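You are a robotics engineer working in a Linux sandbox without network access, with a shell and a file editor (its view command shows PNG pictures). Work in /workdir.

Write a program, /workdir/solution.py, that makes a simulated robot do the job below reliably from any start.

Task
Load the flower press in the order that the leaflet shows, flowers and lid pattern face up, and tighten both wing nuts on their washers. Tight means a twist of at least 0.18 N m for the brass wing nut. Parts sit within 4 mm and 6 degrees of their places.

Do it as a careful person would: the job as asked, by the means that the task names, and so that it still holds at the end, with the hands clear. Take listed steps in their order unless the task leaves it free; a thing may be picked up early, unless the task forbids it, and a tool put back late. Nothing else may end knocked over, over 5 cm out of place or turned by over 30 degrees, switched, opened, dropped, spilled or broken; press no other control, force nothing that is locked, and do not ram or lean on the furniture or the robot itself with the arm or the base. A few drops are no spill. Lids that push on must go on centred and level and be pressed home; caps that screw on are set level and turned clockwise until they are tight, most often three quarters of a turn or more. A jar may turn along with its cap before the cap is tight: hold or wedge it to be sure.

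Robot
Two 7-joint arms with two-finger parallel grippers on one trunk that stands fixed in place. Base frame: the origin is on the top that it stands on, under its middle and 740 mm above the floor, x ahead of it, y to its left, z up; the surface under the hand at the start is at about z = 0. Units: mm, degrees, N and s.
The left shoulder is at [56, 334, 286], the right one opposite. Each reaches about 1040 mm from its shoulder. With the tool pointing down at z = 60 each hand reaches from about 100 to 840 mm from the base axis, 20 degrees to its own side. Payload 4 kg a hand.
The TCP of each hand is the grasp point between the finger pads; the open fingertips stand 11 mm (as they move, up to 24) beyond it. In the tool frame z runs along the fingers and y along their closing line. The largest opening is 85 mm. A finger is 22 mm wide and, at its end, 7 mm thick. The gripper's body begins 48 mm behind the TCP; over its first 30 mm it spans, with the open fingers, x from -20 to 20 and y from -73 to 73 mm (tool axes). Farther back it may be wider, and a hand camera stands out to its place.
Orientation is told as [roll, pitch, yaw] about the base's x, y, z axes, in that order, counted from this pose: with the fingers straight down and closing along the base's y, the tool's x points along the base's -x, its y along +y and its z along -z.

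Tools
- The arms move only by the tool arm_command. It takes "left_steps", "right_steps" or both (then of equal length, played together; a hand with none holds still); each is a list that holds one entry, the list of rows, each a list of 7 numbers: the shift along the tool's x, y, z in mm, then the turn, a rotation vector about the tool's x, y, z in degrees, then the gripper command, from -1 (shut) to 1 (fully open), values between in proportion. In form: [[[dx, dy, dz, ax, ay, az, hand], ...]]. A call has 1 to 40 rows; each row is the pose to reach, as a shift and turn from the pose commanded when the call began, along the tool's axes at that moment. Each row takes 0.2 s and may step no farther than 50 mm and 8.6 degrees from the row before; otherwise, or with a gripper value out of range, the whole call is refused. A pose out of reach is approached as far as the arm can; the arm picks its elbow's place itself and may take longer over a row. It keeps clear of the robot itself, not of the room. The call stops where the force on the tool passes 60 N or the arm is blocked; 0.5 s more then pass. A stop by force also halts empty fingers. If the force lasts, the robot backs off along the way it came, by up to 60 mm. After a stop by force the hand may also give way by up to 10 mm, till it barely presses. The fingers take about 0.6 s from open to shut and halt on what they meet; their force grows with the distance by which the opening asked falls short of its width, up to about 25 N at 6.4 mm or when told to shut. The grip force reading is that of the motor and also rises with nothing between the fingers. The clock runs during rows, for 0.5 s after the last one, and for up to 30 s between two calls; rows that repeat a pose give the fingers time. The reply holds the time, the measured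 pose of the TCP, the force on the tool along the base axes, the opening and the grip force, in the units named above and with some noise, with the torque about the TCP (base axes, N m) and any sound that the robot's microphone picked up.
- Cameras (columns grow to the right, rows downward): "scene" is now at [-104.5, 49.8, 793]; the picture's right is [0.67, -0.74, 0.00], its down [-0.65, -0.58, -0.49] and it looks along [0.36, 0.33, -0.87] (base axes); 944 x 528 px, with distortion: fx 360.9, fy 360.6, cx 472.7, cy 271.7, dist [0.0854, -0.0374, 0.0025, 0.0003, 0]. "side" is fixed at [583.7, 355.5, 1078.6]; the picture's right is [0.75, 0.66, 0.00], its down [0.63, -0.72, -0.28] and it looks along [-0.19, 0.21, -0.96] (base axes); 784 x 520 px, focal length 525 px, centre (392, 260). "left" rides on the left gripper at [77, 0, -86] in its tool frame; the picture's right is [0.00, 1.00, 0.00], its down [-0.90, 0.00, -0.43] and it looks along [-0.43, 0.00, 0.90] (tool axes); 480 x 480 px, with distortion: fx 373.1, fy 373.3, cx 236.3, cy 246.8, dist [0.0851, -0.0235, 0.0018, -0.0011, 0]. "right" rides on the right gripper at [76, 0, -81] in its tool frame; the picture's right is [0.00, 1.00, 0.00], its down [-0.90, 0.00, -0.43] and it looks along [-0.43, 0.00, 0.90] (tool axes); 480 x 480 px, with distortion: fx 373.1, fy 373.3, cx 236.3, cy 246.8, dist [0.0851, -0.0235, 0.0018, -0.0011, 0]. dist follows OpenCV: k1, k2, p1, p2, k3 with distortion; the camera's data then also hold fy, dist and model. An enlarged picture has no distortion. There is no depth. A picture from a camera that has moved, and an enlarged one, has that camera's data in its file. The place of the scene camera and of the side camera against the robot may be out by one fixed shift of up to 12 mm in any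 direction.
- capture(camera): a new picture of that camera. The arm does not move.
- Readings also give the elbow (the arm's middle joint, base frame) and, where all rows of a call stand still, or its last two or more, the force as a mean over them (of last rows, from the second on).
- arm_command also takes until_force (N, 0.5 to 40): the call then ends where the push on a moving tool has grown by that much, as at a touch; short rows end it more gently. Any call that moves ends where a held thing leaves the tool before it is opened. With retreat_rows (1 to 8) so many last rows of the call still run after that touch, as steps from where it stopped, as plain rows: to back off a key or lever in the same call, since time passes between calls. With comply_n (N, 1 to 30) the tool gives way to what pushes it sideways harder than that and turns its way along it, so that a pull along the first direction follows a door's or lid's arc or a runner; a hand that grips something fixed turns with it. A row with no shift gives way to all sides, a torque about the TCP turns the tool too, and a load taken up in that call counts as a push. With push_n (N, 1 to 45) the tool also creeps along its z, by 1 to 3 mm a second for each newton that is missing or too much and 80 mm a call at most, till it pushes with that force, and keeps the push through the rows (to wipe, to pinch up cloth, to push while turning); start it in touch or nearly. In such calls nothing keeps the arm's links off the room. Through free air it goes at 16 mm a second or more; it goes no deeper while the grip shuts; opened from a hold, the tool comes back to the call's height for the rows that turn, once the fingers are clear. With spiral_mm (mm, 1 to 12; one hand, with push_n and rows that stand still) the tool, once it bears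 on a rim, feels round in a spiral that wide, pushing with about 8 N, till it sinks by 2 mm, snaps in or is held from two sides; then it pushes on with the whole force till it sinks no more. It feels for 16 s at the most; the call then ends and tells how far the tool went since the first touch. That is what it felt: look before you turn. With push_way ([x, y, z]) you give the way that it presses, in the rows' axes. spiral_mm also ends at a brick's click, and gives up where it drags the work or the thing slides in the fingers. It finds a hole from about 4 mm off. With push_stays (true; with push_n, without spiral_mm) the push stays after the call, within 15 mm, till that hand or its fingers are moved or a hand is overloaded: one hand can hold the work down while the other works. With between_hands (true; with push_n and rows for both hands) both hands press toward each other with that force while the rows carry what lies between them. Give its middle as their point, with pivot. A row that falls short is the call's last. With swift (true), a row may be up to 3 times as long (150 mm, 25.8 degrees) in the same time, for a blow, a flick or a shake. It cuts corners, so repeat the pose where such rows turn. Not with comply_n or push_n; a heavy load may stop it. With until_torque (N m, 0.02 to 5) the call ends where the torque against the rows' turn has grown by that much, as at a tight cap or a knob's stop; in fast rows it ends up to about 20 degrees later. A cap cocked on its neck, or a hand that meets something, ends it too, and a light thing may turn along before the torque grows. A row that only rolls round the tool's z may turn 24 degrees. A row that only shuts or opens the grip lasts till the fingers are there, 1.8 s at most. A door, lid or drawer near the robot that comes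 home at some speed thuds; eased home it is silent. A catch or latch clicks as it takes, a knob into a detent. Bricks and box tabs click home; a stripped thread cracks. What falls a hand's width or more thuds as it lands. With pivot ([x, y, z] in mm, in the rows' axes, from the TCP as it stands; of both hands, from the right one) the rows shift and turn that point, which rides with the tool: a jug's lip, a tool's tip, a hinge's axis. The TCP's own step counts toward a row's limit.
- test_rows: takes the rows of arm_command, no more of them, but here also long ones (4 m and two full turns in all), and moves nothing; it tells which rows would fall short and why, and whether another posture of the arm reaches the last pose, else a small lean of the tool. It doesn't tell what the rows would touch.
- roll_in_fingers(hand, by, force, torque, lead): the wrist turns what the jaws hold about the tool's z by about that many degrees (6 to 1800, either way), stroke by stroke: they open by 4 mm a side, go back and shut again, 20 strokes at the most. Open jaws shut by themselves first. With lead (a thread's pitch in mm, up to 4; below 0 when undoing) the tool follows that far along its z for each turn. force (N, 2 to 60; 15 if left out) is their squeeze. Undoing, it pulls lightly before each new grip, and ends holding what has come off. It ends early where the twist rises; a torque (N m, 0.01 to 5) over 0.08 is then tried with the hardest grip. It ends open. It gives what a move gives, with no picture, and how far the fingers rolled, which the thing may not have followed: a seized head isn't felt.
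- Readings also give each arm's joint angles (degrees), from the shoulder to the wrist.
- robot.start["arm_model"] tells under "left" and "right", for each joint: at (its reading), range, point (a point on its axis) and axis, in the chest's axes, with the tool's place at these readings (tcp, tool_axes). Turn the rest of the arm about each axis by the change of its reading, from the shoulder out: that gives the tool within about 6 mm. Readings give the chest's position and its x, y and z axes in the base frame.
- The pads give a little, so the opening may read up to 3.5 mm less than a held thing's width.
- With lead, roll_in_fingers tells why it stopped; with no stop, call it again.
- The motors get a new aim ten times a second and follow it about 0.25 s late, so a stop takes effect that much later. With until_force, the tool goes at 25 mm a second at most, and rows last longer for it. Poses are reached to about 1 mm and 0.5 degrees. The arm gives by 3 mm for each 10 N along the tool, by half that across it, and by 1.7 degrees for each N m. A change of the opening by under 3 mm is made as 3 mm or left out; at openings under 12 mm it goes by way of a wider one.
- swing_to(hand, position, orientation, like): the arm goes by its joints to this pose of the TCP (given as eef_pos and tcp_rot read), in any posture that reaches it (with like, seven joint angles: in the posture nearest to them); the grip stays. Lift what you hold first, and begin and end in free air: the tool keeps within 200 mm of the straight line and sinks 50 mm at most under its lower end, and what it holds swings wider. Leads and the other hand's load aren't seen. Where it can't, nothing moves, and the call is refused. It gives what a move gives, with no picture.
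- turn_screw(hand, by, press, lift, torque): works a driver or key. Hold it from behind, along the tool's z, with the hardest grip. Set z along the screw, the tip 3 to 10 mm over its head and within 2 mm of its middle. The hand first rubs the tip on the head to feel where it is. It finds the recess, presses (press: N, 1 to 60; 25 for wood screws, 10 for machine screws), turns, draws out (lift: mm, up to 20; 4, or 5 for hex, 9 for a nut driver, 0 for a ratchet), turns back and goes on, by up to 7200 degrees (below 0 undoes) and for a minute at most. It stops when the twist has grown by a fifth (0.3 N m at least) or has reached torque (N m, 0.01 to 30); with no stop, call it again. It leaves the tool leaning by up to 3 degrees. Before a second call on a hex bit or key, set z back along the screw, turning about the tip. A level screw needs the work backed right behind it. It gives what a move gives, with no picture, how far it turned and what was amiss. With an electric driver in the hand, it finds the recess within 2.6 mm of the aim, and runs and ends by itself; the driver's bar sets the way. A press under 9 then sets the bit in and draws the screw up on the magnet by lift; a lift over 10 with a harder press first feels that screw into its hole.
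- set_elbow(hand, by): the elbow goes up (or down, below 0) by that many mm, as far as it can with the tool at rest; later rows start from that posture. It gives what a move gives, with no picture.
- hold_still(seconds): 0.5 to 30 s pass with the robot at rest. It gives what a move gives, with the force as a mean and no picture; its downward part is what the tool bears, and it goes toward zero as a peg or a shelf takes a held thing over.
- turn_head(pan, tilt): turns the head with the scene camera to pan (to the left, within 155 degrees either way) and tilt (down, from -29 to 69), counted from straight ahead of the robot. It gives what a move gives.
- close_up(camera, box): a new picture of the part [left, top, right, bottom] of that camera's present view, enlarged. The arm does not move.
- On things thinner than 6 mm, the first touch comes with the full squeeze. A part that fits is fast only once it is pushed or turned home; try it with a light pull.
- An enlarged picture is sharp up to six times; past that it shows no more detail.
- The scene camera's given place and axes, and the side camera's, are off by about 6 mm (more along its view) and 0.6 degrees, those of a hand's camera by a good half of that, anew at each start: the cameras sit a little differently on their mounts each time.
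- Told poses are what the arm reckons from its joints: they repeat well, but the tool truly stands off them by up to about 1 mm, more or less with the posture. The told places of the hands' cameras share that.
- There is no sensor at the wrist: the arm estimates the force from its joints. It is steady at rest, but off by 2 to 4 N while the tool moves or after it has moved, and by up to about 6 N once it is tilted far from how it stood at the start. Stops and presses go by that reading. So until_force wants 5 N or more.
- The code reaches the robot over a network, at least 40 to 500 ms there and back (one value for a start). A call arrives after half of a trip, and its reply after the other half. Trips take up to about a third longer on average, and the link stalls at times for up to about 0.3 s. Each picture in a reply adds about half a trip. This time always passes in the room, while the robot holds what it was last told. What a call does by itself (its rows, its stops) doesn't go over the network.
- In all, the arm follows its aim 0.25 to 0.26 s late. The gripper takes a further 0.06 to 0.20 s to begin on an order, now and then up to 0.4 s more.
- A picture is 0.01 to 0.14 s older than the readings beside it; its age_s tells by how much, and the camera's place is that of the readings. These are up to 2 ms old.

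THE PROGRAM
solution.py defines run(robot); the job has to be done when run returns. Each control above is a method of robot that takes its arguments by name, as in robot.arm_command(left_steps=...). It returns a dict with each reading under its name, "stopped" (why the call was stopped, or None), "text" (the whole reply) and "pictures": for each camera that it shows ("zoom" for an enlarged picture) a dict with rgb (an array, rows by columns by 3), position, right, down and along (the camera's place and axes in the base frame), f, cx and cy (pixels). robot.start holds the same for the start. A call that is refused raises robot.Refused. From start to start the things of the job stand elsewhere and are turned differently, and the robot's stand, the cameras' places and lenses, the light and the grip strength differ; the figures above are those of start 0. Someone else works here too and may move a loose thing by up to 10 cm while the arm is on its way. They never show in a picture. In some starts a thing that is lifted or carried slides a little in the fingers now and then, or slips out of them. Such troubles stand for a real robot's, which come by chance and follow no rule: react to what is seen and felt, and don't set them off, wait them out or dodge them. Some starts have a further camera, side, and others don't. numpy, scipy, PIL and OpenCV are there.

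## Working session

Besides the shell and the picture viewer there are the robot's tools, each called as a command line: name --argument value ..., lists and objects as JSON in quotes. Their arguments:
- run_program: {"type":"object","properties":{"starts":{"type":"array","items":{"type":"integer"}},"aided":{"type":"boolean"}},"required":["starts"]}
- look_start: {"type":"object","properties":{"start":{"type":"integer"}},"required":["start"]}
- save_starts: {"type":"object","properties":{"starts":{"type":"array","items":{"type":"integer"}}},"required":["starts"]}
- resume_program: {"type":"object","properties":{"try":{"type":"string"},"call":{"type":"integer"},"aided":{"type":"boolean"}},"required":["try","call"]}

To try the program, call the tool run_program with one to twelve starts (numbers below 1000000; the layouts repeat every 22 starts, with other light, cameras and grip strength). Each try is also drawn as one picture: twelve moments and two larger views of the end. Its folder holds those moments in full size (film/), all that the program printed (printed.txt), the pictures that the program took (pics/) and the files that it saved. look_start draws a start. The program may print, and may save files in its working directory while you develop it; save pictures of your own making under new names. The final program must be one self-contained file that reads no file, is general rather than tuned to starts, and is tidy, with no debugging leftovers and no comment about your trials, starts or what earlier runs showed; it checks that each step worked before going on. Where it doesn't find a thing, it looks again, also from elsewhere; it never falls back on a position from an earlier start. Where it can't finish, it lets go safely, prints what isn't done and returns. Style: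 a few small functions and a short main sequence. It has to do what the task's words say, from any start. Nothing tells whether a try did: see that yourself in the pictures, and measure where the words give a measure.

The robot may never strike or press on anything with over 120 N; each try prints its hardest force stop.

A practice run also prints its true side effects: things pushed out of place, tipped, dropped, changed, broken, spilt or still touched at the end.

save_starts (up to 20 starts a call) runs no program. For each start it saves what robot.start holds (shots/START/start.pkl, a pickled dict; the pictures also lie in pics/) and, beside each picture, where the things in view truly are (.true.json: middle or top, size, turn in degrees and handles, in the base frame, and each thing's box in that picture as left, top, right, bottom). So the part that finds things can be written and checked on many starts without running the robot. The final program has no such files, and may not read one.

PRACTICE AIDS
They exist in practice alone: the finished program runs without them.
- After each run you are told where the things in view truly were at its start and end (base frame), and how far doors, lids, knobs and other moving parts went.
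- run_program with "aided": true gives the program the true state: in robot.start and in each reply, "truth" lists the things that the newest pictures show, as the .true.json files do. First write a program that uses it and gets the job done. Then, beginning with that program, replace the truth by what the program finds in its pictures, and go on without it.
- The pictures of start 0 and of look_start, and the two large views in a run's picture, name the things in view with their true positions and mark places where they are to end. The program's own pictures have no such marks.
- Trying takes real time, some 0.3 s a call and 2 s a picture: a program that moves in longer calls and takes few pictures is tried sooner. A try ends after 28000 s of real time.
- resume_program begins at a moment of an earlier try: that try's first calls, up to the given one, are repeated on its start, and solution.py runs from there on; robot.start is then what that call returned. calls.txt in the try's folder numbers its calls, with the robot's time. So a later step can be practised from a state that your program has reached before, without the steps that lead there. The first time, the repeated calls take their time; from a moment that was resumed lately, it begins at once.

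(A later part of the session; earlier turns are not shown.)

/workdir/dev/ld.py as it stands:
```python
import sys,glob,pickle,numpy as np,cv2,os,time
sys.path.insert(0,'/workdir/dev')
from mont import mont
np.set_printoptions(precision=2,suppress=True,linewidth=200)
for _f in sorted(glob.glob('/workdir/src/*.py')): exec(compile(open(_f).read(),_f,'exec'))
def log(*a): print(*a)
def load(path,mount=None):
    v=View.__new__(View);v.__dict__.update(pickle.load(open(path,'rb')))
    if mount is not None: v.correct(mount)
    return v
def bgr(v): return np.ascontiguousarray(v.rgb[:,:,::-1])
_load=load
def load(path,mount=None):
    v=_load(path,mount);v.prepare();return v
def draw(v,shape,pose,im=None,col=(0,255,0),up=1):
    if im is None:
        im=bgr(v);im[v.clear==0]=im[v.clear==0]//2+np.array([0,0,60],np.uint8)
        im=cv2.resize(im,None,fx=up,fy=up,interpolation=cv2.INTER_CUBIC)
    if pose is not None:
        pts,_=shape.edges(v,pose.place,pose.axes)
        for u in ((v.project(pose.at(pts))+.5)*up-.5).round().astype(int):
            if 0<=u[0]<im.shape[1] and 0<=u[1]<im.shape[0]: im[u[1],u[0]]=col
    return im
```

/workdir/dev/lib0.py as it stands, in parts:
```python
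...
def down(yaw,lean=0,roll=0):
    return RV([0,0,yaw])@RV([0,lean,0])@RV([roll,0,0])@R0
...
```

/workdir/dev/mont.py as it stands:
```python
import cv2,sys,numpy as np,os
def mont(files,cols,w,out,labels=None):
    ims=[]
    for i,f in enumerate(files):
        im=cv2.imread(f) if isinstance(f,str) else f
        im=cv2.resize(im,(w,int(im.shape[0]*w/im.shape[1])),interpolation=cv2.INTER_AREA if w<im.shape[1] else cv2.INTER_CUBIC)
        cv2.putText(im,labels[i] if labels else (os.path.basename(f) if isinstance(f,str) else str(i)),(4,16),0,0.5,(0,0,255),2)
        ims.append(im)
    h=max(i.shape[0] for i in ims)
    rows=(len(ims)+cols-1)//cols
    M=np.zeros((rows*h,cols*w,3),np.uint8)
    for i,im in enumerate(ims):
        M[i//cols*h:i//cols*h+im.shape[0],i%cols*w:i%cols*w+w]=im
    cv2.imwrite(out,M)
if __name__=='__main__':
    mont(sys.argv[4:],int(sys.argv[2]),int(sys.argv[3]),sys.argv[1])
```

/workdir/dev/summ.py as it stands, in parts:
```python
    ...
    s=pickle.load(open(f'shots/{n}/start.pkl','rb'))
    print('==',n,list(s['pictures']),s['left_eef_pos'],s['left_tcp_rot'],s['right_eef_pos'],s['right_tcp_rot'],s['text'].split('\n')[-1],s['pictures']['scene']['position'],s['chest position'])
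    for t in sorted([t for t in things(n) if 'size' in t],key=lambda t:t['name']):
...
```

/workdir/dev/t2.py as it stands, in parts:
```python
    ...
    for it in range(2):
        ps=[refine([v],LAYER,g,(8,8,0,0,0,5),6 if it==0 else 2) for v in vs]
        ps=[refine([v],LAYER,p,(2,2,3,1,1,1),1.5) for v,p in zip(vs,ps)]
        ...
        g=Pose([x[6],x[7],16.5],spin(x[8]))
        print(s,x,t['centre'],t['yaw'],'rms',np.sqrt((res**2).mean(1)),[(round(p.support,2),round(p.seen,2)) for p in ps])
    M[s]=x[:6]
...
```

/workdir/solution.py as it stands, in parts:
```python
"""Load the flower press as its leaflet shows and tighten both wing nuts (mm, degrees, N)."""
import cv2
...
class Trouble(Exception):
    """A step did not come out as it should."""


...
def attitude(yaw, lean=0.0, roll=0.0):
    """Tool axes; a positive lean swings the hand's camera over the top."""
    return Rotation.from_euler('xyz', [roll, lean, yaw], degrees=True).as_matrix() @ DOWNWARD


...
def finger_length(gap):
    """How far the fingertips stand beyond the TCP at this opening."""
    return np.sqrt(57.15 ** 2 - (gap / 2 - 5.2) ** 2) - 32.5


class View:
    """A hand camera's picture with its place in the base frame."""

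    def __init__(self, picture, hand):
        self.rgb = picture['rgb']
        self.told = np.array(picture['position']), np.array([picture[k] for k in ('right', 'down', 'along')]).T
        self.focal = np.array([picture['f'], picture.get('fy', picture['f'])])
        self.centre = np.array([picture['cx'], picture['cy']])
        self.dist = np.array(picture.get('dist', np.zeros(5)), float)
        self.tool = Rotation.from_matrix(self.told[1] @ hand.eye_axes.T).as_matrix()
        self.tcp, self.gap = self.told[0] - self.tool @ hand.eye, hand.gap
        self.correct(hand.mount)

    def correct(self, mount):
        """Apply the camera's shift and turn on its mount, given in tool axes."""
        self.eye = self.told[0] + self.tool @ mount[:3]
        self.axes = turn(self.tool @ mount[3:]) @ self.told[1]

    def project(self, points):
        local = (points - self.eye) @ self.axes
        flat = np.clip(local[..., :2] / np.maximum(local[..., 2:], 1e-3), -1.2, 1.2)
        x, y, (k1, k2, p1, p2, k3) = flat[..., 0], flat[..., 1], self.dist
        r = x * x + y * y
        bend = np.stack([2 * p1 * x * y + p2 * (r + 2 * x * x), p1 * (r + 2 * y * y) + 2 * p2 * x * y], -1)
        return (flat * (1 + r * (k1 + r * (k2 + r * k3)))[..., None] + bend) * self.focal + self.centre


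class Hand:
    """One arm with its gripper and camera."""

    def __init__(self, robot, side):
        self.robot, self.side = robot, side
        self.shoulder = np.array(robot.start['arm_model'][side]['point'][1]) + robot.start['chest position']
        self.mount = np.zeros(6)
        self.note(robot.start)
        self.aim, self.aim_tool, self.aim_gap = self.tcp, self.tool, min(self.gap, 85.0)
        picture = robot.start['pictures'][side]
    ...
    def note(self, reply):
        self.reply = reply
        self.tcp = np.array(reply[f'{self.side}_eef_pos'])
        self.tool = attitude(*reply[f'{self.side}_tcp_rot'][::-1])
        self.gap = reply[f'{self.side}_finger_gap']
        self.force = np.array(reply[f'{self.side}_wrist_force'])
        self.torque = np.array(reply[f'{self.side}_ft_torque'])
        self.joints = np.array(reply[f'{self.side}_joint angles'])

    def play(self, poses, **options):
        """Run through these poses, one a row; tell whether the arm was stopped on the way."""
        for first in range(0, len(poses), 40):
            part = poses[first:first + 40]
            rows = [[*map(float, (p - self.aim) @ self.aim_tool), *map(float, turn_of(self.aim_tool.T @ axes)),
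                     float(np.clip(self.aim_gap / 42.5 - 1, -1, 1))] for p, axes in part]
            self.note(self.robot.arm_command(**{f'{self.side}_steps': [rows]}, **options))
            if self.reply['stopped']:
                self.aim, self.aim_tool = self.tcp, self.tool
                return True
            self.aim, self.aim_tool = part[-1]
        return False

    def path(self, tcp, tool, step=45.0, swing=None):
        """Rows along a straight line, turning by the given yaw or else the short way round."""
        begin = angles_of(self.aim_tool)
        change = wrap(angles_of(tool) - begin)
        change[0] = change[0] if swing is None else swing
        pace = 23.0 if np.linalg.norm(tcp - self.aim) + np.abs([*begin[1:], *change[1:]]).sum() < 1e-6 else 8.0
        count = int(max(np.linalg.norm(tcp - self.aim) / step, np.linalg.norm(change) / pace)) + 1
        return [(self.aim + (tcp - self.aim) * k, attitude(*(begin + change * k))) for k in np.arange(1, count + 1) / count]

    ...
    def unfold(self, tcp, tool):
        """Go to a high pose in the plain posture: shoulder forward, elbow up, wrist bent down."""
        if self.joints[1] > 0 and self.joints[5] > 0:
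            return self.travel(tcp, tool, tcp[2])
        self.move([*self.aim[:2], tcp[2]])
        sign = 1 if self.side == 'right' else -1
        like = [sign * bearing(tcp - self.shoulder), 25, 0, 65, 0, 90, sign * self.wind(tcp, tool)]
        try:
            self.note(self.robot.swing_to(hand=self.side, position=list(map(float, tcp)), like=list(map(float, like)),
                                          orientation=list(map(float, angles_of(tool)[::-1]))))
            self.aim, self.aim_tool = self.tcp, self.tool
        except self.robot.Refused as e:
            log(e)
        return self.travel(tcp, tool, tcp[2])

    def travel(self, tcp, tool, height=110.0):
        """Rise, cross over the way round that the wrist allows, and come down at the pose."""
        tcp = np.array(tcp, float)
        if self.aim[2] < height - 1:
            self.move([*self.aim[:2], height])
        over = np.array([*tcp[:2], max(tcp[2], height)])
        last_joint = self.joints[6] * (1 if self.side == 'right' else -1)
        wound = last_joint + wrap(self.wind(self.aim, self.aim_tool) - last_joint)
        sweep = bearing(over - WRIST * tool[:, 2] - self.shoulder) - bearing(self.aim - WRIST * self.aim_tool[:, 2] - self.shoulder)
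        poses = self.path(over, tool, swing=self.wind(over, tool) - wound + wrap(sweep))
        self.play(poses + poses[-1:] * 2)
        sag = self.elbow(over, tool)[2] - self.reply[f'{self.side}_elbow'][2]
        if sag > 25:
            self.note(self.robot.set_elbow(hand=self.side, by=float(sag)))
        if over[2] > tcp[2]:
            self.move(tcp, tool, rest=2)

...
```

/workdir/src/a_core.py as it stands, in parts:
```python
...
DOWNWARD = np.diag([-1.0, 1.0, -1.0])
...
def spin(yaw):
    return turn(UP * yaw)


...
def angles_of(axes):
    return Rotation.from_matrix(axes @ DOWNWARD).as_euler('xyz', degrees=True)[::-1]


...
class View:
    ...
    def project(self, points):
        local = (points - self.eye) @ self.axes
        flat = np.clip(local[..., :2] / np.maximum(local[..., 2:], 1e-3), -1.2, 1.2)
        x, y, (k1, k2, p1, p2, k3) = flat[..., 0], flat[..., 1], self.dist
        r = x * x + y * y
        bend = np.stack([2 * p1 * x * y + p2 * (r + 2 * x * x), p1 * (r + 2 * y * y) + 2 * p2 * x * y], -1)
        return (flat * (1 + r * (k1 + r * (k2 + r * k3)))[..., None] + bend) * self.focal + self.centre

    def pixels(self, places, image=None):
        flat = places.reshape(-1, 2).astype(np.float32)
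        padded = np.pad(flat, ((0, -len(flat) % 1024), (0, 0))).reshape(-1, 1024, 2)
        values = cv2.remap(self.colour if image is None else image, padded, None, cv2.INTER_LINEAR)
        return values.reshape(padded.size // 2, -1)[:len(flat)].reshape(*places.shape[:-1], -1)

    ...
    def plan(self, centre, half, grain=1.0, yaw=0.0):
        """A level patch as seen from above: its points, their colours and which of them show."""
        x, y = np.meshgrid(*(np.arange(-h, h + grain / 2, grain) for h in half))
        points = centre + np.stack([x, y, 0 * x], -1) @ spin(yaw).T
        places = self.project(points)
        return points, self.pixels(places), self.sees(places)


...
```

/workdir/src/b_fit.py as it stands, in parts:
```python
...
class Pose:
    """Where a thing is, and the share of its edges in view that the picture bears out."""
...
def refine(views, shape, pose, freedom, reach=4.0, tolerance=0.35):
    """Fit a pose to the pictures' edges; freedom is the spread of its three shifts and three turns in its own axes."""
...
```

View /workdir/view/a.png

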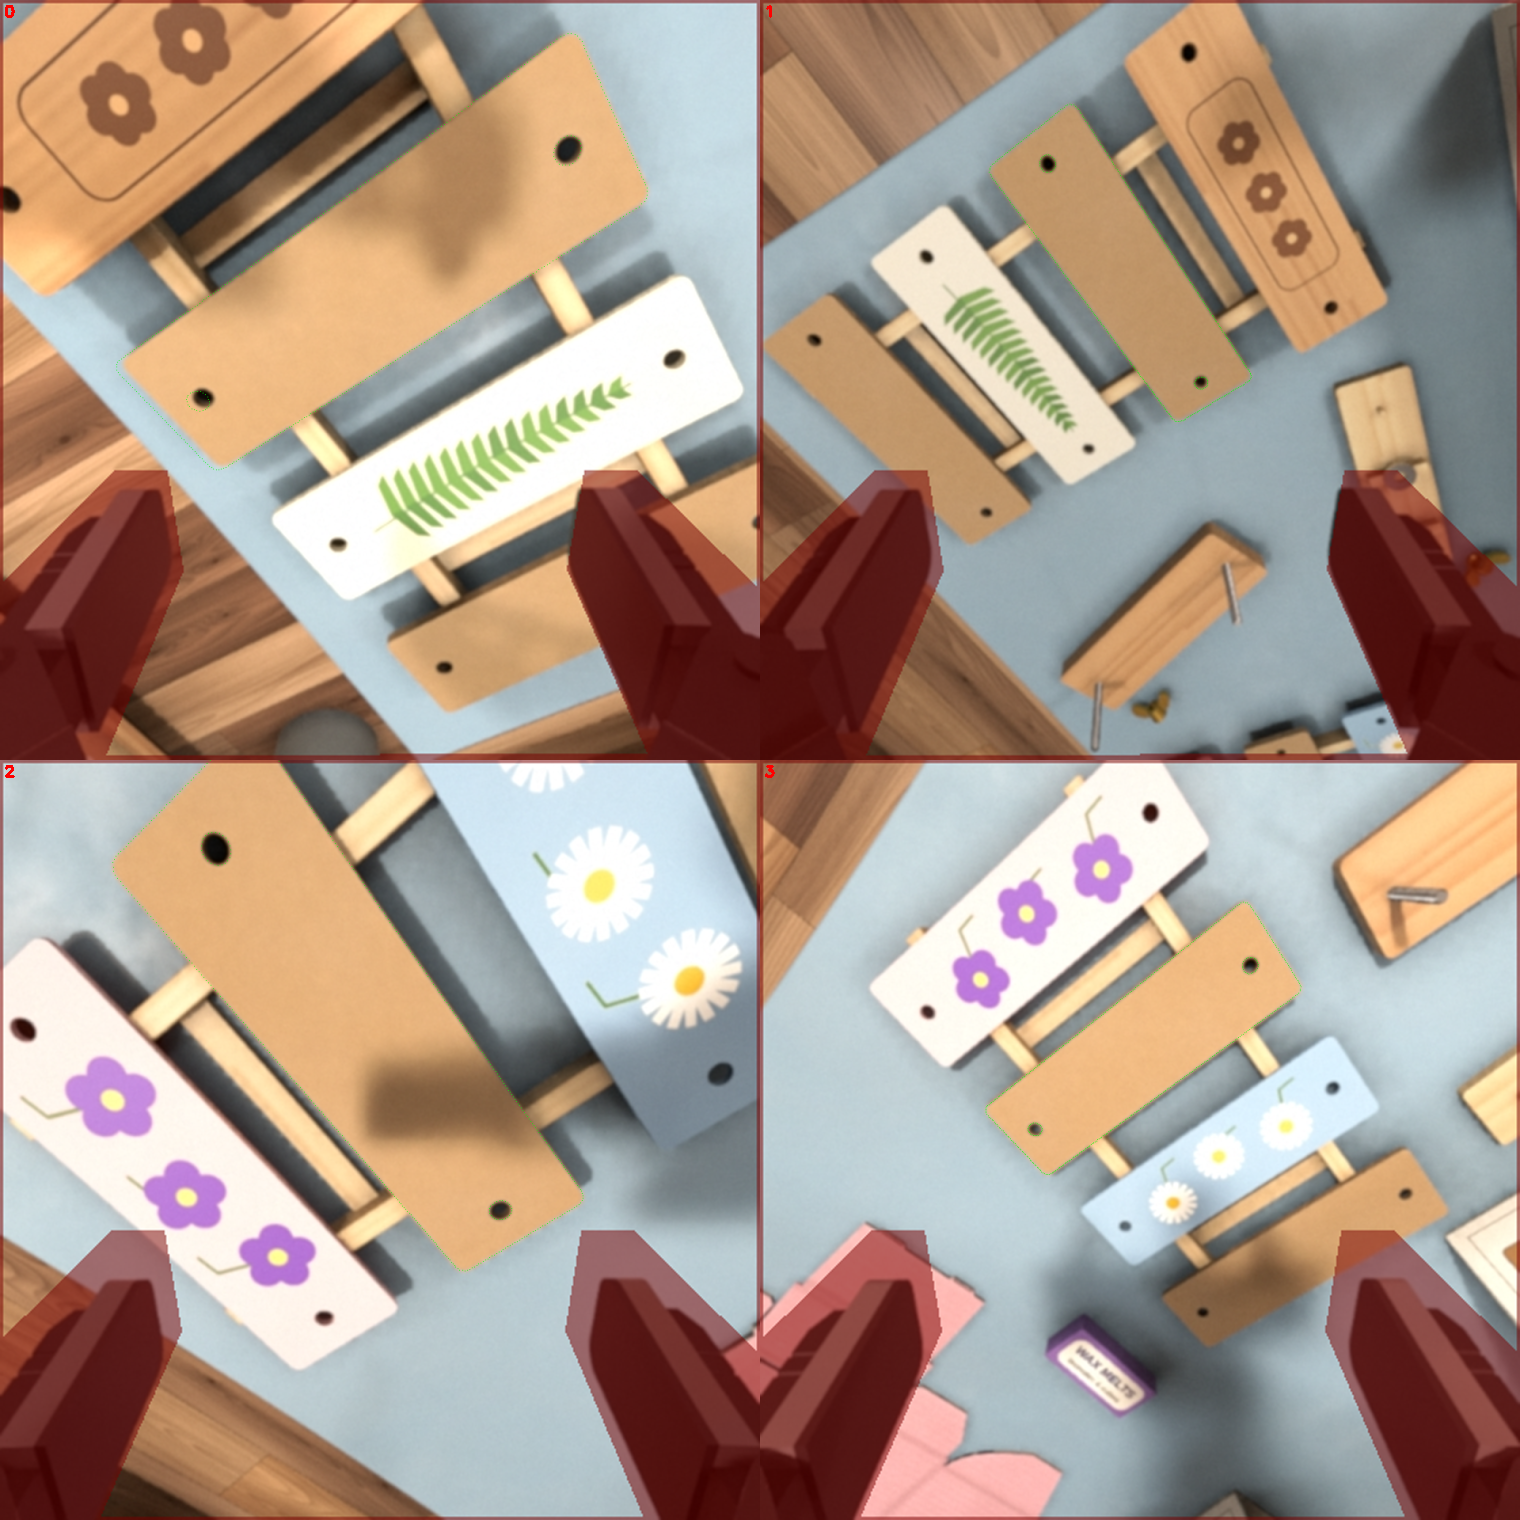

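```bash
cd /workdir; python3 - <<'E'
exec(open('dev/ld.py').read())
ims=[]
for s in (0,3):
  for k in (0,2):
    v=load(f'runs/009_start{s}/cal{k}.pkl');t=v.truth
    g=Pose([*t['centre'][:2],16.5],spin(t['yaw']))
    p=refine([v],LAYER,g,(8,8,0,0,0,5),6);p=refine([v],LAYER,p,(2,2,3,1,1,1),1.5)
    print(p.place,angles_of(p.axes@DOWNWARD),v.dist,v.focal)
    pts,col,sh=v.plan(p.place,(96,32),1/8,p.yaw)
    P=p.at(np.stack(np.meshgrid(np.arange(-96,96,1/8),np.arange(-32,32,1/8),[0]),-1)[:,:,0])
    im=v.pixels(v.project(P))[...,::-1].astype(np.uint8).copy()
    cv2.rectangle(im,(8*8,5*8),(184*8,59*8),(0,255,0),1)
    for x in(23,169): cv2.circle(im,(x*8,32*8),32,(0,255,0),1)
    ims.append(im[96:-96] if 0 else im)
cv2.imwrite('view/a.png',np.vstack(ims[:3]))
E
```

```text
[656.86 483.39  16.54] [-176.41    0.36    3.17] [ 0.09 -0.02  0.   -0.    0.  ] [373.1 373.3]
[649.76 482.05  16.53] [-176.43   -0.3    -3.3 ] [ 0.09 -0.02  0.   -0.    0.  ] [373.1 373.3]
[653.43 504.78  12.82] [-175.06    0.     -0.28] [ 0.09 -0.02  0.   -0.    0.  ] [373.1 373.3]
[657.47 502.    12.91] [-175.05    0.01    0.14] [ 0.09 -0.02  0.   -0.    0.  ] [373.1 373.3]
```

View /workdir/view/a.png

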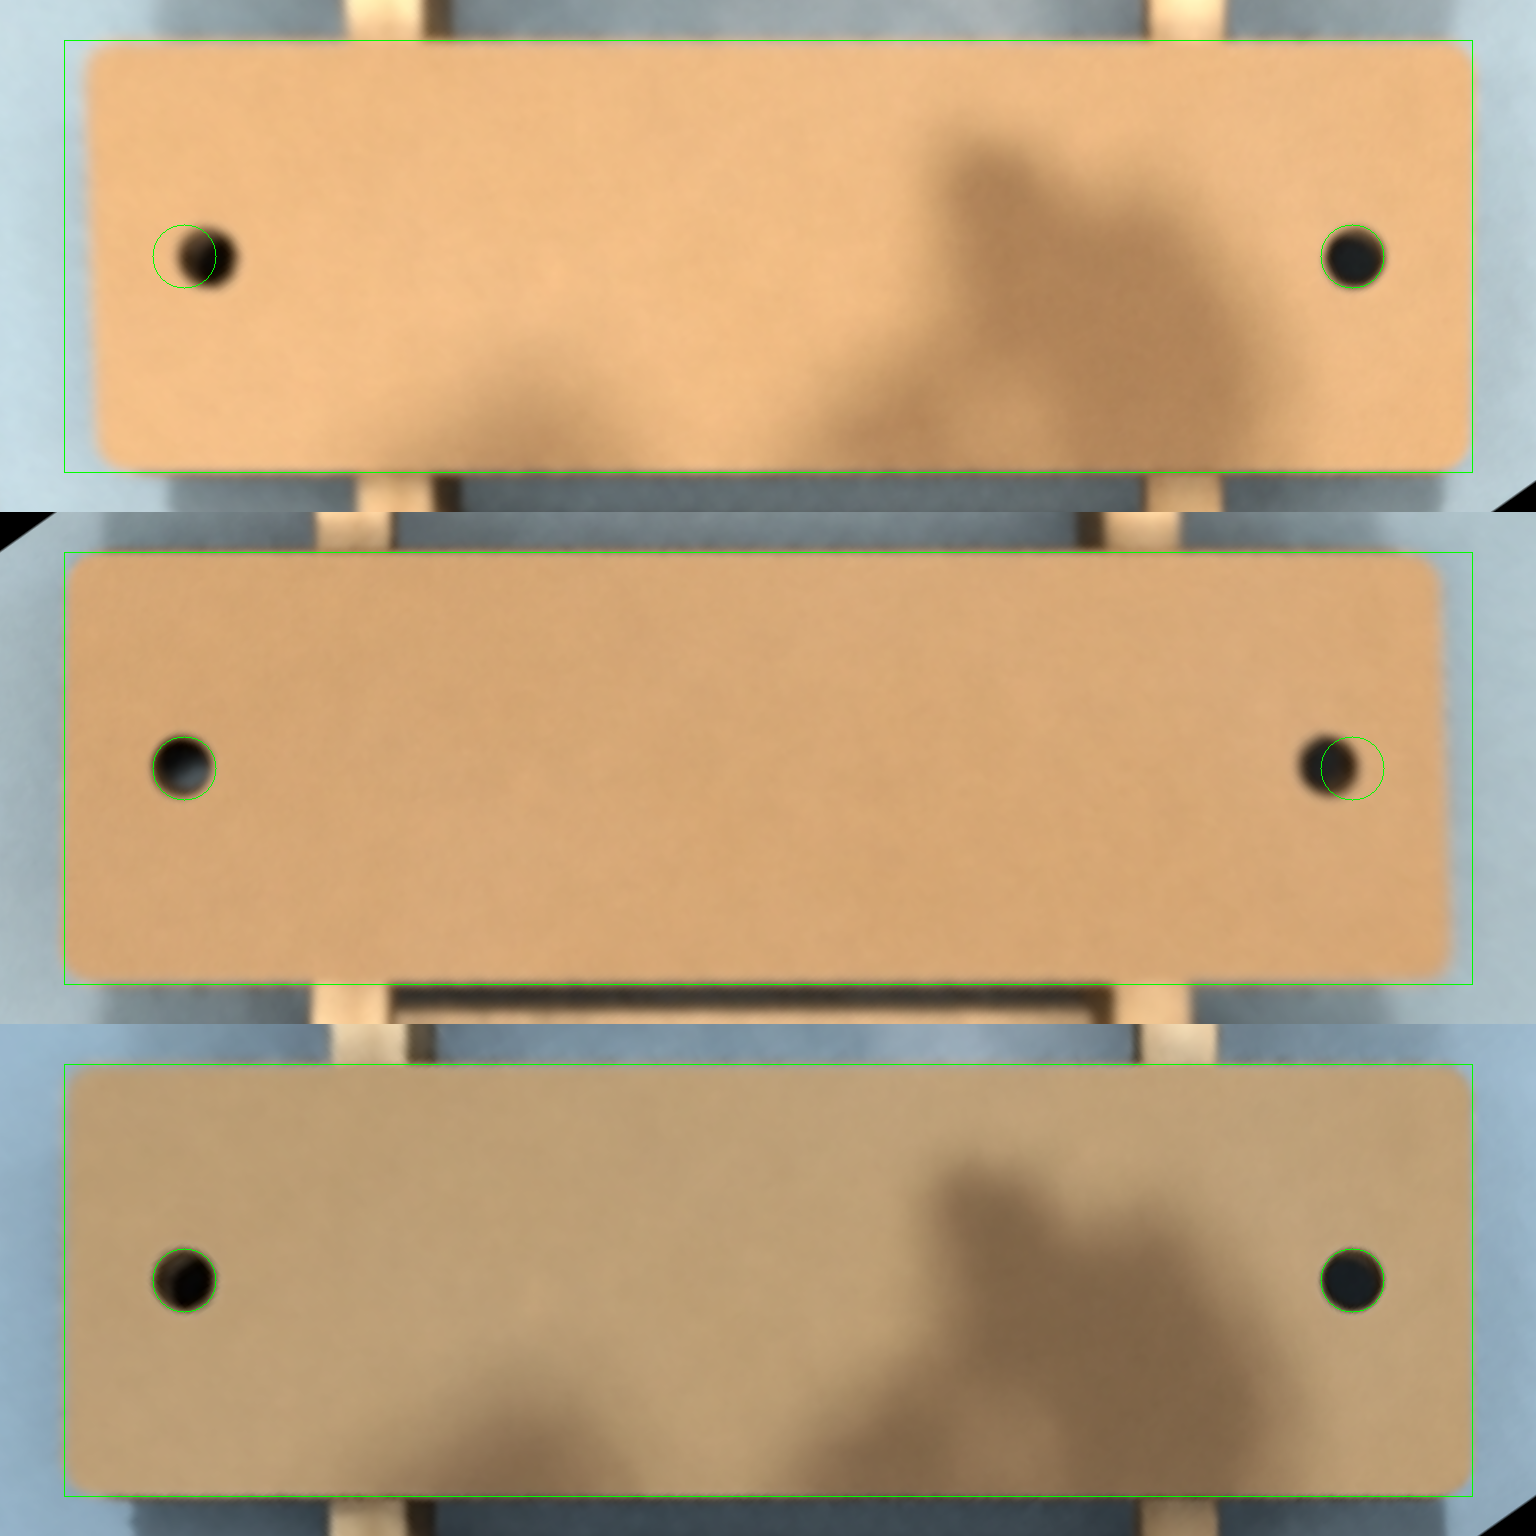

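```bash
cd /workdir; sed -i 's/(8,8,0,0,0,5),6 if it==0 else 2/(8,8,6,0,0,5),8 if it==0 else 2/; s/\[(round(p.support,2),round(p.seen,2)) for p in ps\]/np.array([p.support for p in ps])/; s/        print(s,x/        if it: print(s,x/' dev/t2.py; python3 dev/t2.py; cat > dev/t3.py <<'E'
exec(open('dev/ld.py').read())
M=pickle.load(open('dev/mounts.pkl','rb'))
ims=[]
for s,k in ((4,0),(81,0),(0,1),(9,0)):
    v=load(f'runs/009_start{s}/smallz{k}.pkl',M[s]);t=v.truth
    print(s,{a:b for a,b in t.items() if a not in('box','name')})
    c=np.array(t['centre'],float);c[2]=7 if s!=9 else 26
    pts,col,sh=v.plan(c,(20,20),1/18,t['yaw'])
    im=col[...,::-1].astype(np.uint8).copy()
    for a in range(0,721,90):
        cv2.line(im,(a,0),(a,720),(0,255,0),1);cv2.line(im,(0,a),(720,a),(0,255,0),1)
    ims.append(im)
mont(ims,2,720,'view/a.png')
E
python3 dev/t3.py
```

```text
0 [   2.13    0.44   -3.45   -0.28    0.04   -0.16  653.4   482.72 -176.25] [653.0, 483.0, 14.0] -176.0 rms [0.23 0.32 0.2  0.23] [0.9  0.86 0.96 0.9 ]
3 [   0.18   -2.61   -3.65   -0.03    0.01   -0.05  655.45  503.36 -175.01] [655.0, 503.0, 14.0] -175.0 rms [0.11 0.13 0.07 0.14] [1.   0.99 0.98 0.95]
4 [   3.83   -0.26   -2.39   -0.02   -0.24   -0.05  627.15  504.68 -174.91] [626.0, 505.0, 14.0] -175.0 rms [0.25 0.39 0.24 0.35] [0.92 0.92 0.96 0.9 ]
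9 [  -2.47   -2.73   -1.14    0.32    0.23    0.17  619.76 -346.31   89.16] [619.0, -345.0, 14.0] 89.0 rms [0.45 0.4  0.37 0.49] [0.97 0.96 0.97 0.95]
38 [   2.38    0.05    4.83   -0.07    0.23    0.32  619.28 -349.27   80.69] [620.0, -350.0, 14.0] 81.0 rms [0.4  0.2  0.22 0.29] [0.92 0.92 0.92 0.88]
81 [   3.97    0.58    0.29   -0.35   -0.17    0.15  620.53 -328.53   90.4 ] [621.0, -327.0, 14.0] 91.0 rms [0.42 0.11 0.21 0.29] [0.93 0.92 0.93 0.88]
4 {'centre': [383.0, 628.0, 6.0], 'size': [34.0, 13.0, 18.0], 'yaw': -39.0, 'tilt': 95, 'foot_top_z': [-2.0, 13.0]}
81 {'centre': [677.0, -532.0, 6.0], 'size': [34.0, 13.0, 18.0], 'yaw': -134.0, 'tilt': 95, 'foot_top_z': [-2.0, 13.0]}
0 {'centre': [342.0, 650.0, 6.0], 'size': [34.0, 13.0, 18.0], 'yaw': 93.0, 'tilt': 95, 'foot_top_z': [-2.0, 13.0]}
9 {'centre': [456.0, -644.0, 17.0], 'size': [34.0, 13.0, 18.0], 'yaw': 95.0, 'tilt': 0, 'foot_top_z': [8.0, 26.0]}
```

View /workdir/view/a.png

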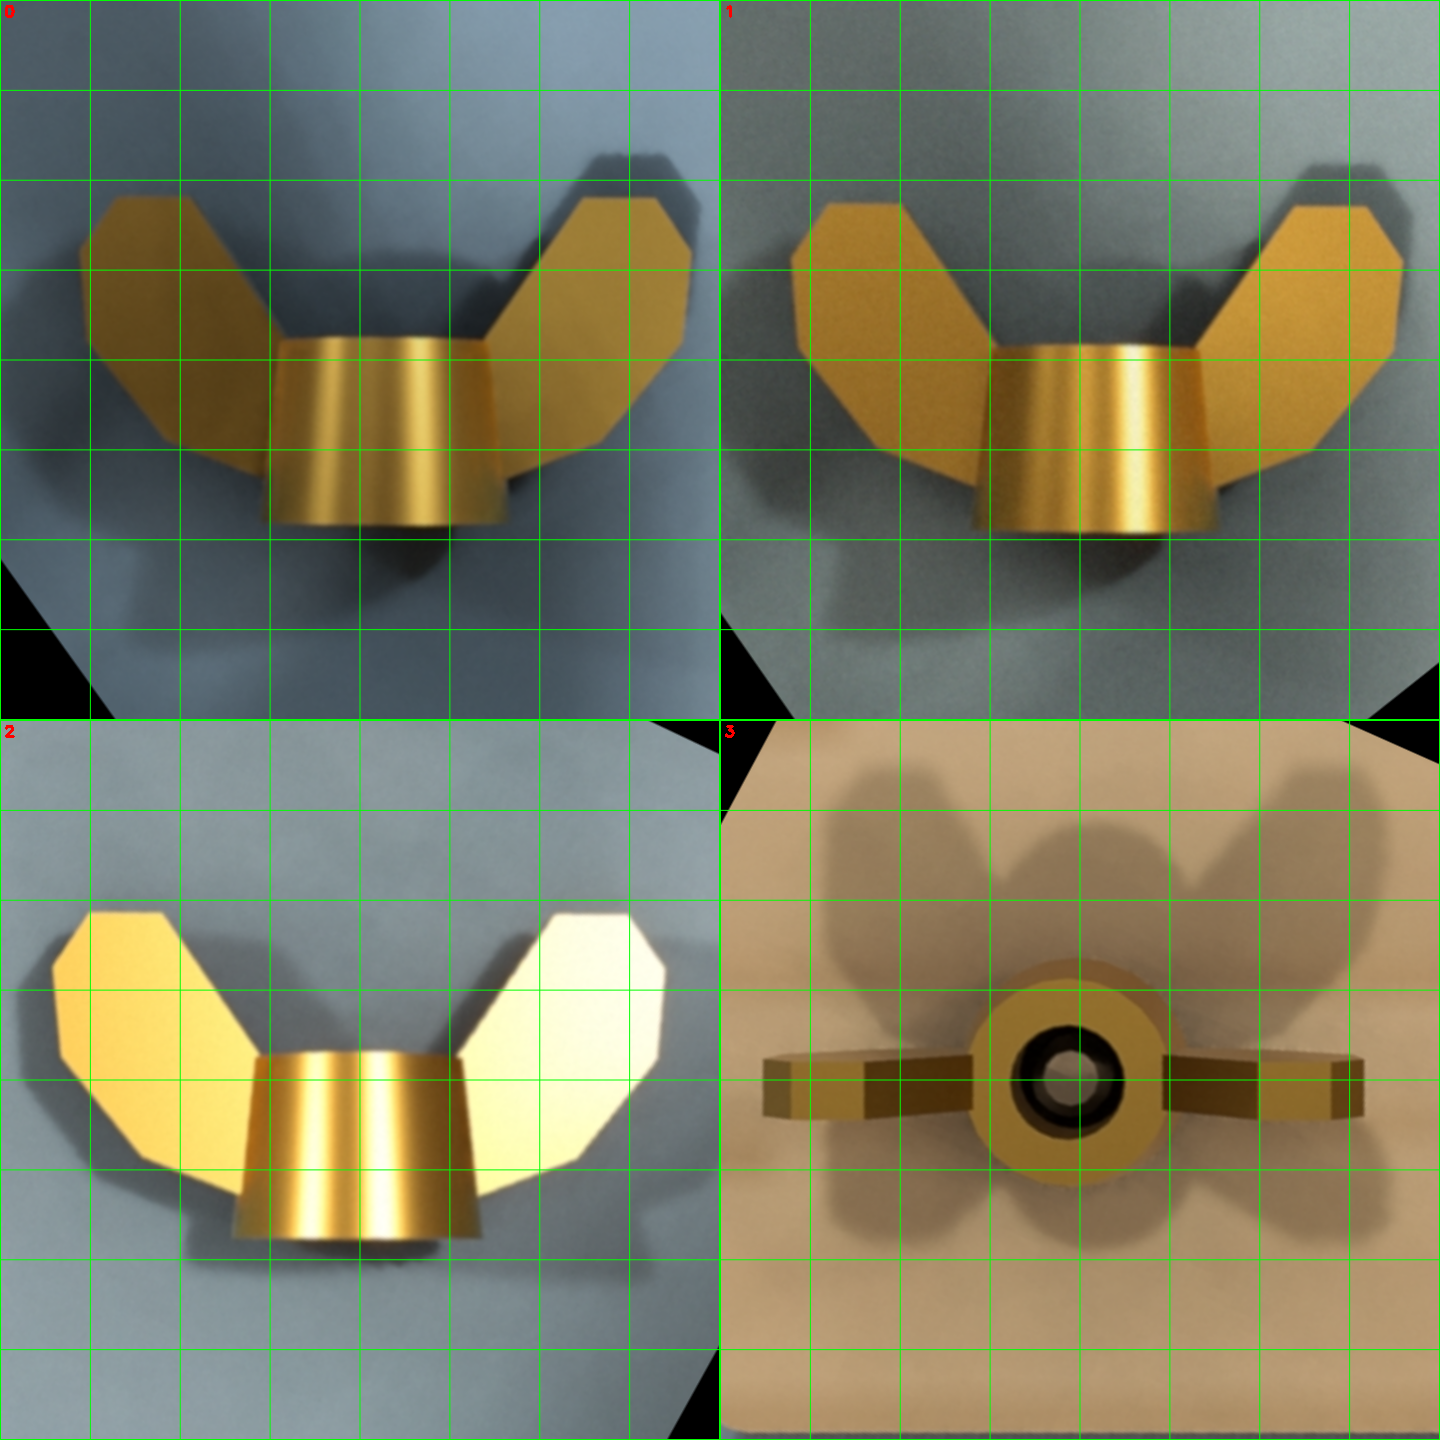

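```bash
cd /workdir
python3 - <<'E'
import pickle,numpy as np
np.set_printoptions(precision=2,suppress=True,linewidth=200)
s=pickle.load(open('shots/0/start.pkl','rb'))
for side in('left','right'):
    m=s['arm_model'][side]
    for k in m: print(side,k,np.array(m[k]).round(2).tolist())
E
cat dev/e2.py | head -40
```

```text
left at [-49.06, 4.95, 25.82, 93.59, -2.19, 81.93, -104.91]
left range [[-175.0, 175.0], [-126.0, 126.0], [-175.0, 175.0], [2.0, 145.0], [-175.0, 175.0], [-117.0, 117.0], [-175.0, 175.0]]
left point [[60.0, 330.0, -128.3], [55.9, 333.5, 0.0], [63.0, 351.4, 209.6], [81.1, 363.5, 419.0], [140.3, 561.2, 389.6], [167.4, 662.5, 374.8], [167.7, 662.6, 207.3]]
left axis [[0.0, 0.0, -1.0], [-0.76, 0.66, 0.0], [0.06, 0.07, 1.0], [-0.96, 0.26, 0.04], [0.25, 0.96, -0.14], [-0.97, 0.26, -0.0], [0.0, 0.0, -1.0]]
def run(robot):
    a=Arm(robot,'left')
    a.move([420,560,300],down(0),hold=3)
    def t(p,R):
        d=a.R.T@(np.array(p)-a.p);w=Rot.from_matrix(a.R.T@R).as_rotvec(degrees=True)
        r=robot.test_rows(left_steps=[[[*map(float,d),*map(float,w),1.]]])
        print('TEST',p,np.round(rpy(R)),{k:v for k,v in r.items() if k!='pictures'})
    t([172,421,35],down(-5));t([172,421,35],down(-5,15));t([172,421,35],down(-5,25));t([179,503,35],down(-5));t([179,503,35],down(-5,10));t([420,560,300],down(60))
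    # settling
    a.move([450,500,150],down(-20))
    for k in range(3):
        a.take(robot.hold_still(seconds=0.5));print(a.p,np.round(rpy(a.R),2),a.F)
    for k in range(3):
        a.move([450,500,150],down(-20))
    a.move([450,500,100],down(-20),hold=3)
    a.move([450.5,500,100],down(-20),hold=2)
    a.move([450.5,500.3,100],down(-20.3),hold=2)
    # finger reach
    for g in (85,70,54,34,20,13,0):
        a.move([470,490,35],down(-20),gap=g,hold=4)
        a.shot(f'gap{g}')
        r=a.move([470,490,0],down(-20),step=2,until_force=5)
        a.take(robot.hold_still(seconds=0.5));print('TOUCH',g,a.gap,a.p,a.F)
    print(r['text'])
    a.move([470,490,100],down(-20),gap=85)
    a.move([450,560,300],down(-90))
    a.move([450,540,300],down(-90,-25))
    p=a.shot('leaf');a.shot('leafz',[0,100,240,340]);a.shot('leafz2',[240,100,480,340])
    a.move([450,560,300],down(-90,-50))
    p=a.shot('leafb');a.shot('leafbz',[0,60,260,320]);a.shot('leafbz2',[220,60,480,320])
    a.move([450,560,300],down(-90))
    k=0
    for yaw,z in ((4,110),(-86,110),(-176,110),(-266,110),(-176,220),(-86,220),(4,220)):
        a.move([655,483,z],down(yaw),hold=4) if abs(yaw-rpy(a.R)[2])<170 or yaw<-180 else None
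        a.shot(f'cal{k}');k+=1Traceback (most recent call last):
  File "<stdin>", line 6, in <module>
numpy._core._exceptions._UFuncOutputCastingError: Cannot cast ufunc 'multiply' output from dtype('float64') to dtype('bool') with casting rule 'same_kind'
```

```bash
cd /workdir; mkdir -p old; cp -r src old/src1; cat > src/a_core.py <<'E'
"""Load the flower press as its leaflet shows and tighten both wing nuts (mm, degrees, N)."""
import cv2
import numpy as np
from numpy.linalg import norm
from scipy import ndimage, optimize
from scipy.spatial.transform import Rotation

UP = np.array([0.0, 0.0, 1.0])
DOWNWARD = np.diag([-1.0, 1.0, -1.0])
UPPER_ARM, FOREARM, WRIST = 421.0, 314.0, 310.0


class Trouble(Exception):
    """A step did not come out as it should."""


def expect(condition, complaint):
    if not condition:
        raise Trouble(complaint)


# Geometry

def turn(vector):
    return Rotation.from_rotvec(vector, degrees=True).as_matrix()


def turn_of(matrix):
    return Rotation.from_matrix(matrix).as_rotvec(degrees=True)


def spin(yaw):
    return turn(UP * yaw)


def wrap(angle, period=360.0):
    return (angle + period / 2) % period - period / 2


def bearing(vector):
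    return np.degrees(np.arctan2(vector[1], vector[0]))


def attitude(yaw, lean=0.0, roll=0.0):
    """Tool axes; a positive lean swings the hand's camera over the top."""
    return Rotation.from_euler('xyz', [roll, lean, yaw], degrees=True).as_matrix() @ DOWNWARD


def angles_of(axes):
    return Rotation.from_matrix(axes @ DOWNWARD).as_euler('xyz', degrees=True)[::-1]


def block(xs, ys, zs):
    return np.array([[x, y, z] for x in xs for y in ys for z in zs], float)


def ring(radius, centre=(0, 0, 0), count=24):
    angle = np.linspace(0, 2 * np.pi, count, endpoint=False)
    return np.stack([np.cos(angle), np.sin(angle), 0 * angle], -1) * radius + centre


class Pose:
    """A place with axes; for a fitted thing also the share of its edges that show and that the picture bears out."""

    def __init__(self, place, axes=np.eye(3), support=0.0, seen=0.0):
        self.place, self.axes, self.support, self.seen = np.array(place, float), axes, support, seen

    def __add__(self, shift):
        return Pose(self.place + shift, self.axes)

    def __matmul__(self, other):
        return Pose(self.at(other.place), self.axes @ other.axes)

    def inverse(self):
        return Pose(-self.place @ self.axes, self.axes.T)

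    def at(self, points):
        return self.place + np.asarray(points, float) @ self.axes.T

    def turned(self, vector):
        return Pose(self.place, self.axes @ turn(vector))

    def lifted_to(self, height):
        return Pose([*self.place[:2], height], self.axes)

    def gap_to(self, other):
        return norm((self.place - other.place)[:2])

    @property
    def yaw(self):
        return bearing(self.axes[:, 0])

    @property
    def tilt(self):
        return np.degrees(np.arccos(np.clip(self.axes[2, 2], -1, 1)))


def finger_length(gap):
    """How far the fingertips stand beyond the TCP at this opening."""
    return np.sqrt(57.15 ** 2 - (gap / 2 - 5.2) ** 2) - 32.5


def gripper_solids(gap, spare=0.0):
    """The fingers, their links and the palm as convex bodies in the tool frame."""
    tip, inner = finger_length(gap), gap / 2
    finger = np.vstack([block([-11 - spare, 11 + spare], [inner - spare, inner + 7 + spare], [tip + spare]),
                        block([-11 - spare, 11 + spare], [inner - spare, inner + 13 + spare], [tip - 38])])
    links = np.vstack([block([-19, 19], [inner + 4, inner + 33], [tip - 42]), block([-19, 19], [8, 62], [-75])])
    return [finger, finger * [1, -1, 1], links, links * [1, -1, 1], block([-20, 20], [-45, 45], [-48, -75])]


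# The robot

class View:
    """A hand camera's picture with its place in the base frame."""

    def __init__(self, picture, hand):
        self.rgb, self.gap = picture['rgb'], hand.gap
        self.told = Pose(picture['position'], np.array([picture[k] for k in ('right', 'down', 'along')]).T)
        self.focal = np.array([picture['f'], picture.get('fy', picture['f'])])
        self.centre = np.array([picture['cx'], picture['cy']])
        self.dist = np.array(picture.get('dist', np.zeros(5)), float)
        self.tool = hand.now
        self.correct(hand.mount)
        self.prepare()

    def prepare(self):
        self.colour = self.rgb.astype(np.float32)
        self.clear = np.pad(np.full(np.subtract(self.rgb.shape[:2], 4), 255, np.uint8), 2)
        for solid in gripper_solids(self.gap, 0.5):
            self.hide(self.tool.at(solid))

    def correct(self, mount):
        """Apply the camera's shift and turn on its mount, given in tool axes."""
        self.eye = self.told.place + self.tool.axes @ mount[:3]
        self.axes = turn(self.tool.axes @ mount[3:]) @ self.told.axes

    def project(self, points):
        local = (points - self.eye) @ self.axes
        flat = np.clip(local[..., :2] / np.maximum(local[..., 2:], 1e-3), -1.2, 1.2)
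        x, y, (k1, k2, p1, p2, k3) = flat[..., 0], flat[..., 1], self.dist
        r = x * x + y * y
        bend = np.stack([2 * p1 * x * y + p2 * (r + 2 * x * x), p1 * (r + 2 * y * y) + 2 * p2 * x * y], -1)
        return (flat * (1 + r * (k1 + r * (k2 + r * k3)))[..., None] + bend) * self.focal + self.centre

    def pixels(self, places, image=None):
        flat = places.reshape(-1, 2).astype(np.float32)
        padded = np.pad(flat, ((0, 1024 - len(flat) % 1024), (0, 0))).reshape(-1, 1024, 2)
        values = cv2.remap(self.colour if image is None else image, padded, None, cv2.INTER_LINEAR)
        values = values.reshape(padded.size // 2, -1)
        return values[:len(flat)].reshape(*places.shape[:-1], values.shape[1])

    def sees(self, places):
        return self.pixels(places, self.clear)[..., 0] > 250

    def hide(self, corners):
        """Leave out the part of the picture that this convex body covers."""
        cv2.fillConvexPoly(self.clear, cv2.convexHull(self.project(corners).astype(np.int32)), 0)

    def plan(self, pose, half, grain=1.0):
        """A patch of a pose's x-y plane as seen from above: its x and y, its colours and which of them show."""
        x, y = np.meshgrid(*(np.arange(-h, h + grain / 2, grain) for h in half))
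        places = self.project(pose.at(np.stack([x, y, 0 * x], -1)))
        return x, y, self.pixels(places), self.sees(places)


class Hand:
    """One arm with its gripper and camera."""

    def __init__(self, robot, side):
        self.robot, self.side, self.sign = robot, side, 1 if side == 'left' else -1
        self.shoulder = np.array(robot.start['arm_model'][side]['point'][1]) + robot.start['chest position']
        self.mount = np.zeros(6)
        self.note(robot.start)
        self.aim, self.aim_gap = self.now, min(self.gap, 85.0)
        self.camera = self.now.inverse() @ View(robot.start['pictures'][side], self).told

    def note(self, reply):
        self.reply = reply
        self.now = Pose(reply[f'{self.side}_eef_pos'], attitude(*reply[f'{self.side}_tcp_rot'][::-1]))
        self.gap = reply[f'{self.side}_finger_gap']
        self.force = np.array(reply[f'{self.side}_wrist_force'])
        self.torque = np.array(reply[f'{self.side}_ft_torque'])
        self.joints = np.array(reply[f'{self.side}_joint angles'])

    def play(self, poses, **options):
        """Run through these poses, one a row; tell whether the arm was stopped on the way."""
        for first in range(0, len(poses), 40):
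            part = poses[first:first + 40]
            steps = [self.aim.inverse() @ pose for pose in part]
            rows = [np.r_[step.place, turn_of(step.axes), self.aim_gap / 42.5 - 1].tolist() for step in steps]
            self.note(self.robot.arm_command(**{f'{self.side}_steps': [rows]}, **options))
            self.aim = self.now if self.reply['stopped'] else part[-1]
            if self.reply['stopped']:
                return True
        return False

    @staticmethod
    def path(start, goal, step=45.0, swing=None):
        """Rows along a straight line, turning by the given yaw or else the short way round."""
        begin, shift = angles_of(start.axes), goal.place - start.place
        change = wrap(angles_of(goal.axes) - begin)
        change[0] = change[0] if swing is None else swing
        count = int(max(norm(shift) / step, norm(change) / 8.0)) + 1
        return [Pose(start.place + shift * k, attitude(*(begin + change * k))) for k in np.arange(1, count + 1) / count]

    def move(self, goal, step=45.0, rest=1, **options):
        return self.play(self.path(self.aim, goal, step) + [goal] * rest, **options)

    def feel(self, goal, force=8.0):
        """Go gently to a pose; tell whether something was touched before it."""
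        return self.move(goal, step=4.0, until_force=force)

    def settle(self, goal):
        """Go to a pose nearby and take up what the joints fall short by."""
        self.move(goal, step=15.0, rest=2)
        for _ in range(2):
            miss, twist = goal.place - self.now.place, turn_of(goal.axes @ self.now.axes.T)
            expect(norm(miss) < 4 and norm(twist) < 3, 'the arm does not get there')
            if norm(miss) < 0.3 and norm(twist) < 0.2:
                break
            self.move(Pose(self.aim.place + miss, turn(twist) @ self.aim.axes), rest=2)

    def grip(self, gap):
        self.aim_gap = float(np.clip(gap, 0, 85))
        self.play([self.aim])

    def limbs(self, pose):
        """The wrist, and the highest place that the elbow can take, with the tool at this pose."""
        wrist = pose.at([0, 0, -WRIST])
        line = wrist - self.shoulder
        span = norm(line)
        along = np.clip((UPPER_ARM ** 2 + span ** 2 - FOREARM ** 2) / (2 * span), -UPPER_ARM, UPPER_ARM)
        above = UP - line * line[2] / span ** 2
        return wrist, self.shoulder + line / span * along + above / norm(above) * np.sqrt(UPPER_ARM ** 2 - along ** 2)

    def wrist_angles(self, pose):
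        """The wrist's bend, and its twist from the middle of its range."""
        wrist, elbow = self.limbs(pose)
        x, y, z = (wrist - elbow) @ pose.axes
        return np.degrees(np.arctan2(np.hypot(x, y), z)), np.degrees(np.arctan2(y, x))

    def ease(self, pose):
        """How far the arm stays from its limits at this pose, roughly in degrees."""
        span, (bend, twist) = norm(self.limbs(pose)[0] - self.shoulder), self.wrist_angles(pose)
        return min((span - 245) / 2, (730 - span) / 2, 117 - bend, bend - 8, 175 - abs(twist))

    def easiest(self, poses, enough=20.0):
        """The first of these poses that the arm takes with ease, or else the least strained one."""
        return max(poses, key=lambda pose: min(self.ease(pose), enough))

    def travel(self, goal, height=110.0):
        """Rise, cross over the way round that the wrist allows, and come down at the pose."""
        start, over = (pose.lifted_to(max(pose.place[2], height)) for pose in (self.aim, goal))
        rows = self.path(self.aim, start) if start.place[2] > self.aim.place[2] else []
        sweep = wrap(bearing(self.limbs(over)[0] - self.shoulder) - bearing(self.limbs(start)[0] - self.shoulder))
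        twist = -self.sign * self.joints[6]
        wanted = self.wrist_angles(over)[1] - twist + sweep
        swing = wanted + wrap(angles_of(over.axes)[0] - angles_of(start.axes)[0] - wanted)
        early, late = Pose(start.place, over.axes), Pose(over.place, start.axes)
        ways = [self.path(start, over, swing=swing), self.path(start, late) + self.path(late, over, swing=swing),
                self.path(start, early, swing=swing) + self.path(early, over)]
        rows += max(ways, key=lambda way: min(5.0, *(self.ease(pose) + 0.01 for pose in way)))
        expect(not self.play(rows + [over]), 'the arm met something on its way')
        sag = self.limbs(over)[1][2] - self.reply[f'{self.side}_elbow'][2]
        if sag > 25:
            self.note(self.robot.set_elbow(hand=self.side, by=float(sag)))
        if over.place[2] > goal.place[2]:
            expect(not self.move(goal), 'the arm met something on its way')

    def unfold(self, goal):
        """Go to a high pose in the plain posture: shoulder forward, elbow up, wrist bent down."""
        if self.joints[1] < 0 or self.joints[5] < 0:
            self.move(self.aim.lifted_to(goal.place[2]))
            like = [-self.sign * bearing(goal.place - self.shoulder), 25, 0, 65, 0, 90, -self.sign * self.wrist_angles(goal)[1]]
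            try:
                self.note(self.robot.swing_to(hand=self.side, position=goal.place.tolist(), like=np.array(like).tolist(),
                                              orientation=angles_of(goal.axes)[::-1].tolist()))
                self.aim = self.now
            except self.robot.Refused:
                pass
        self.travel(goal, goal.place[2])

    def stance(self, point, axes, distance, pixel=(240, 170)):
        """The pose with these axes from which the point shows at this pixel from this far."""
        ray = self.camera.axes @ np.append((np.array(pixel) - 240) / 373, 1)
        return Pose(point - axes @ (self.camera.place + self.mount[:3] + distance * ray / norm(ray)), axes)

    def look(self):
        return View(self.robot.capture(camera=self.side)['pictures'][self.side], self)

    def enlarge(self, view, point, half):
        """A closer picture of what lies within this distance of a point of the present view."""
        size = np.clip(half * view.focal[0] / norm(point - view.eye), 40, 200)
        middle = np.clip(view.project(point), size, len(view.rgb) - size)
        box = np.round([*(middle - size), *(middle + size)]).astype(int).tolist()
        return View(self.robot.close_up(camera=self.side, box=box)['pictures']['zoom'], self)
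E
python3 - <<'E'
import pickle,numpy as np
v=pickle.load(open('/workdir/runs/009_start0/smallz0.pkl','rb'));w=pickle.load(open('/workdir/runs/009_start0/small0.pkl','rb'))
np.set_printoptions(precision=3,suppress=True)
print(v['told'],w['told'],v['focal'],v['centre'],v['tcp'],w['tcp'])
E
```

```text
(array([356.2, 392.5, 195.3]), array([[ 0.927, -0.339, -0.162],
       [-0.375, -0.837, -0.398],
       [-0.001,  0.429, -0.903]])) (array([356.2, 392.5, 195.4]), array([[ 0.927, -0.339, -0.162],
       [-0.375, -0.837, -0.398],
       [-0.001,  0.429, -0.903]])) [1500.8 1500.8] [224.9 820.9] [327.592 320.767 107.944] [327.607 320.76  108.045]
```

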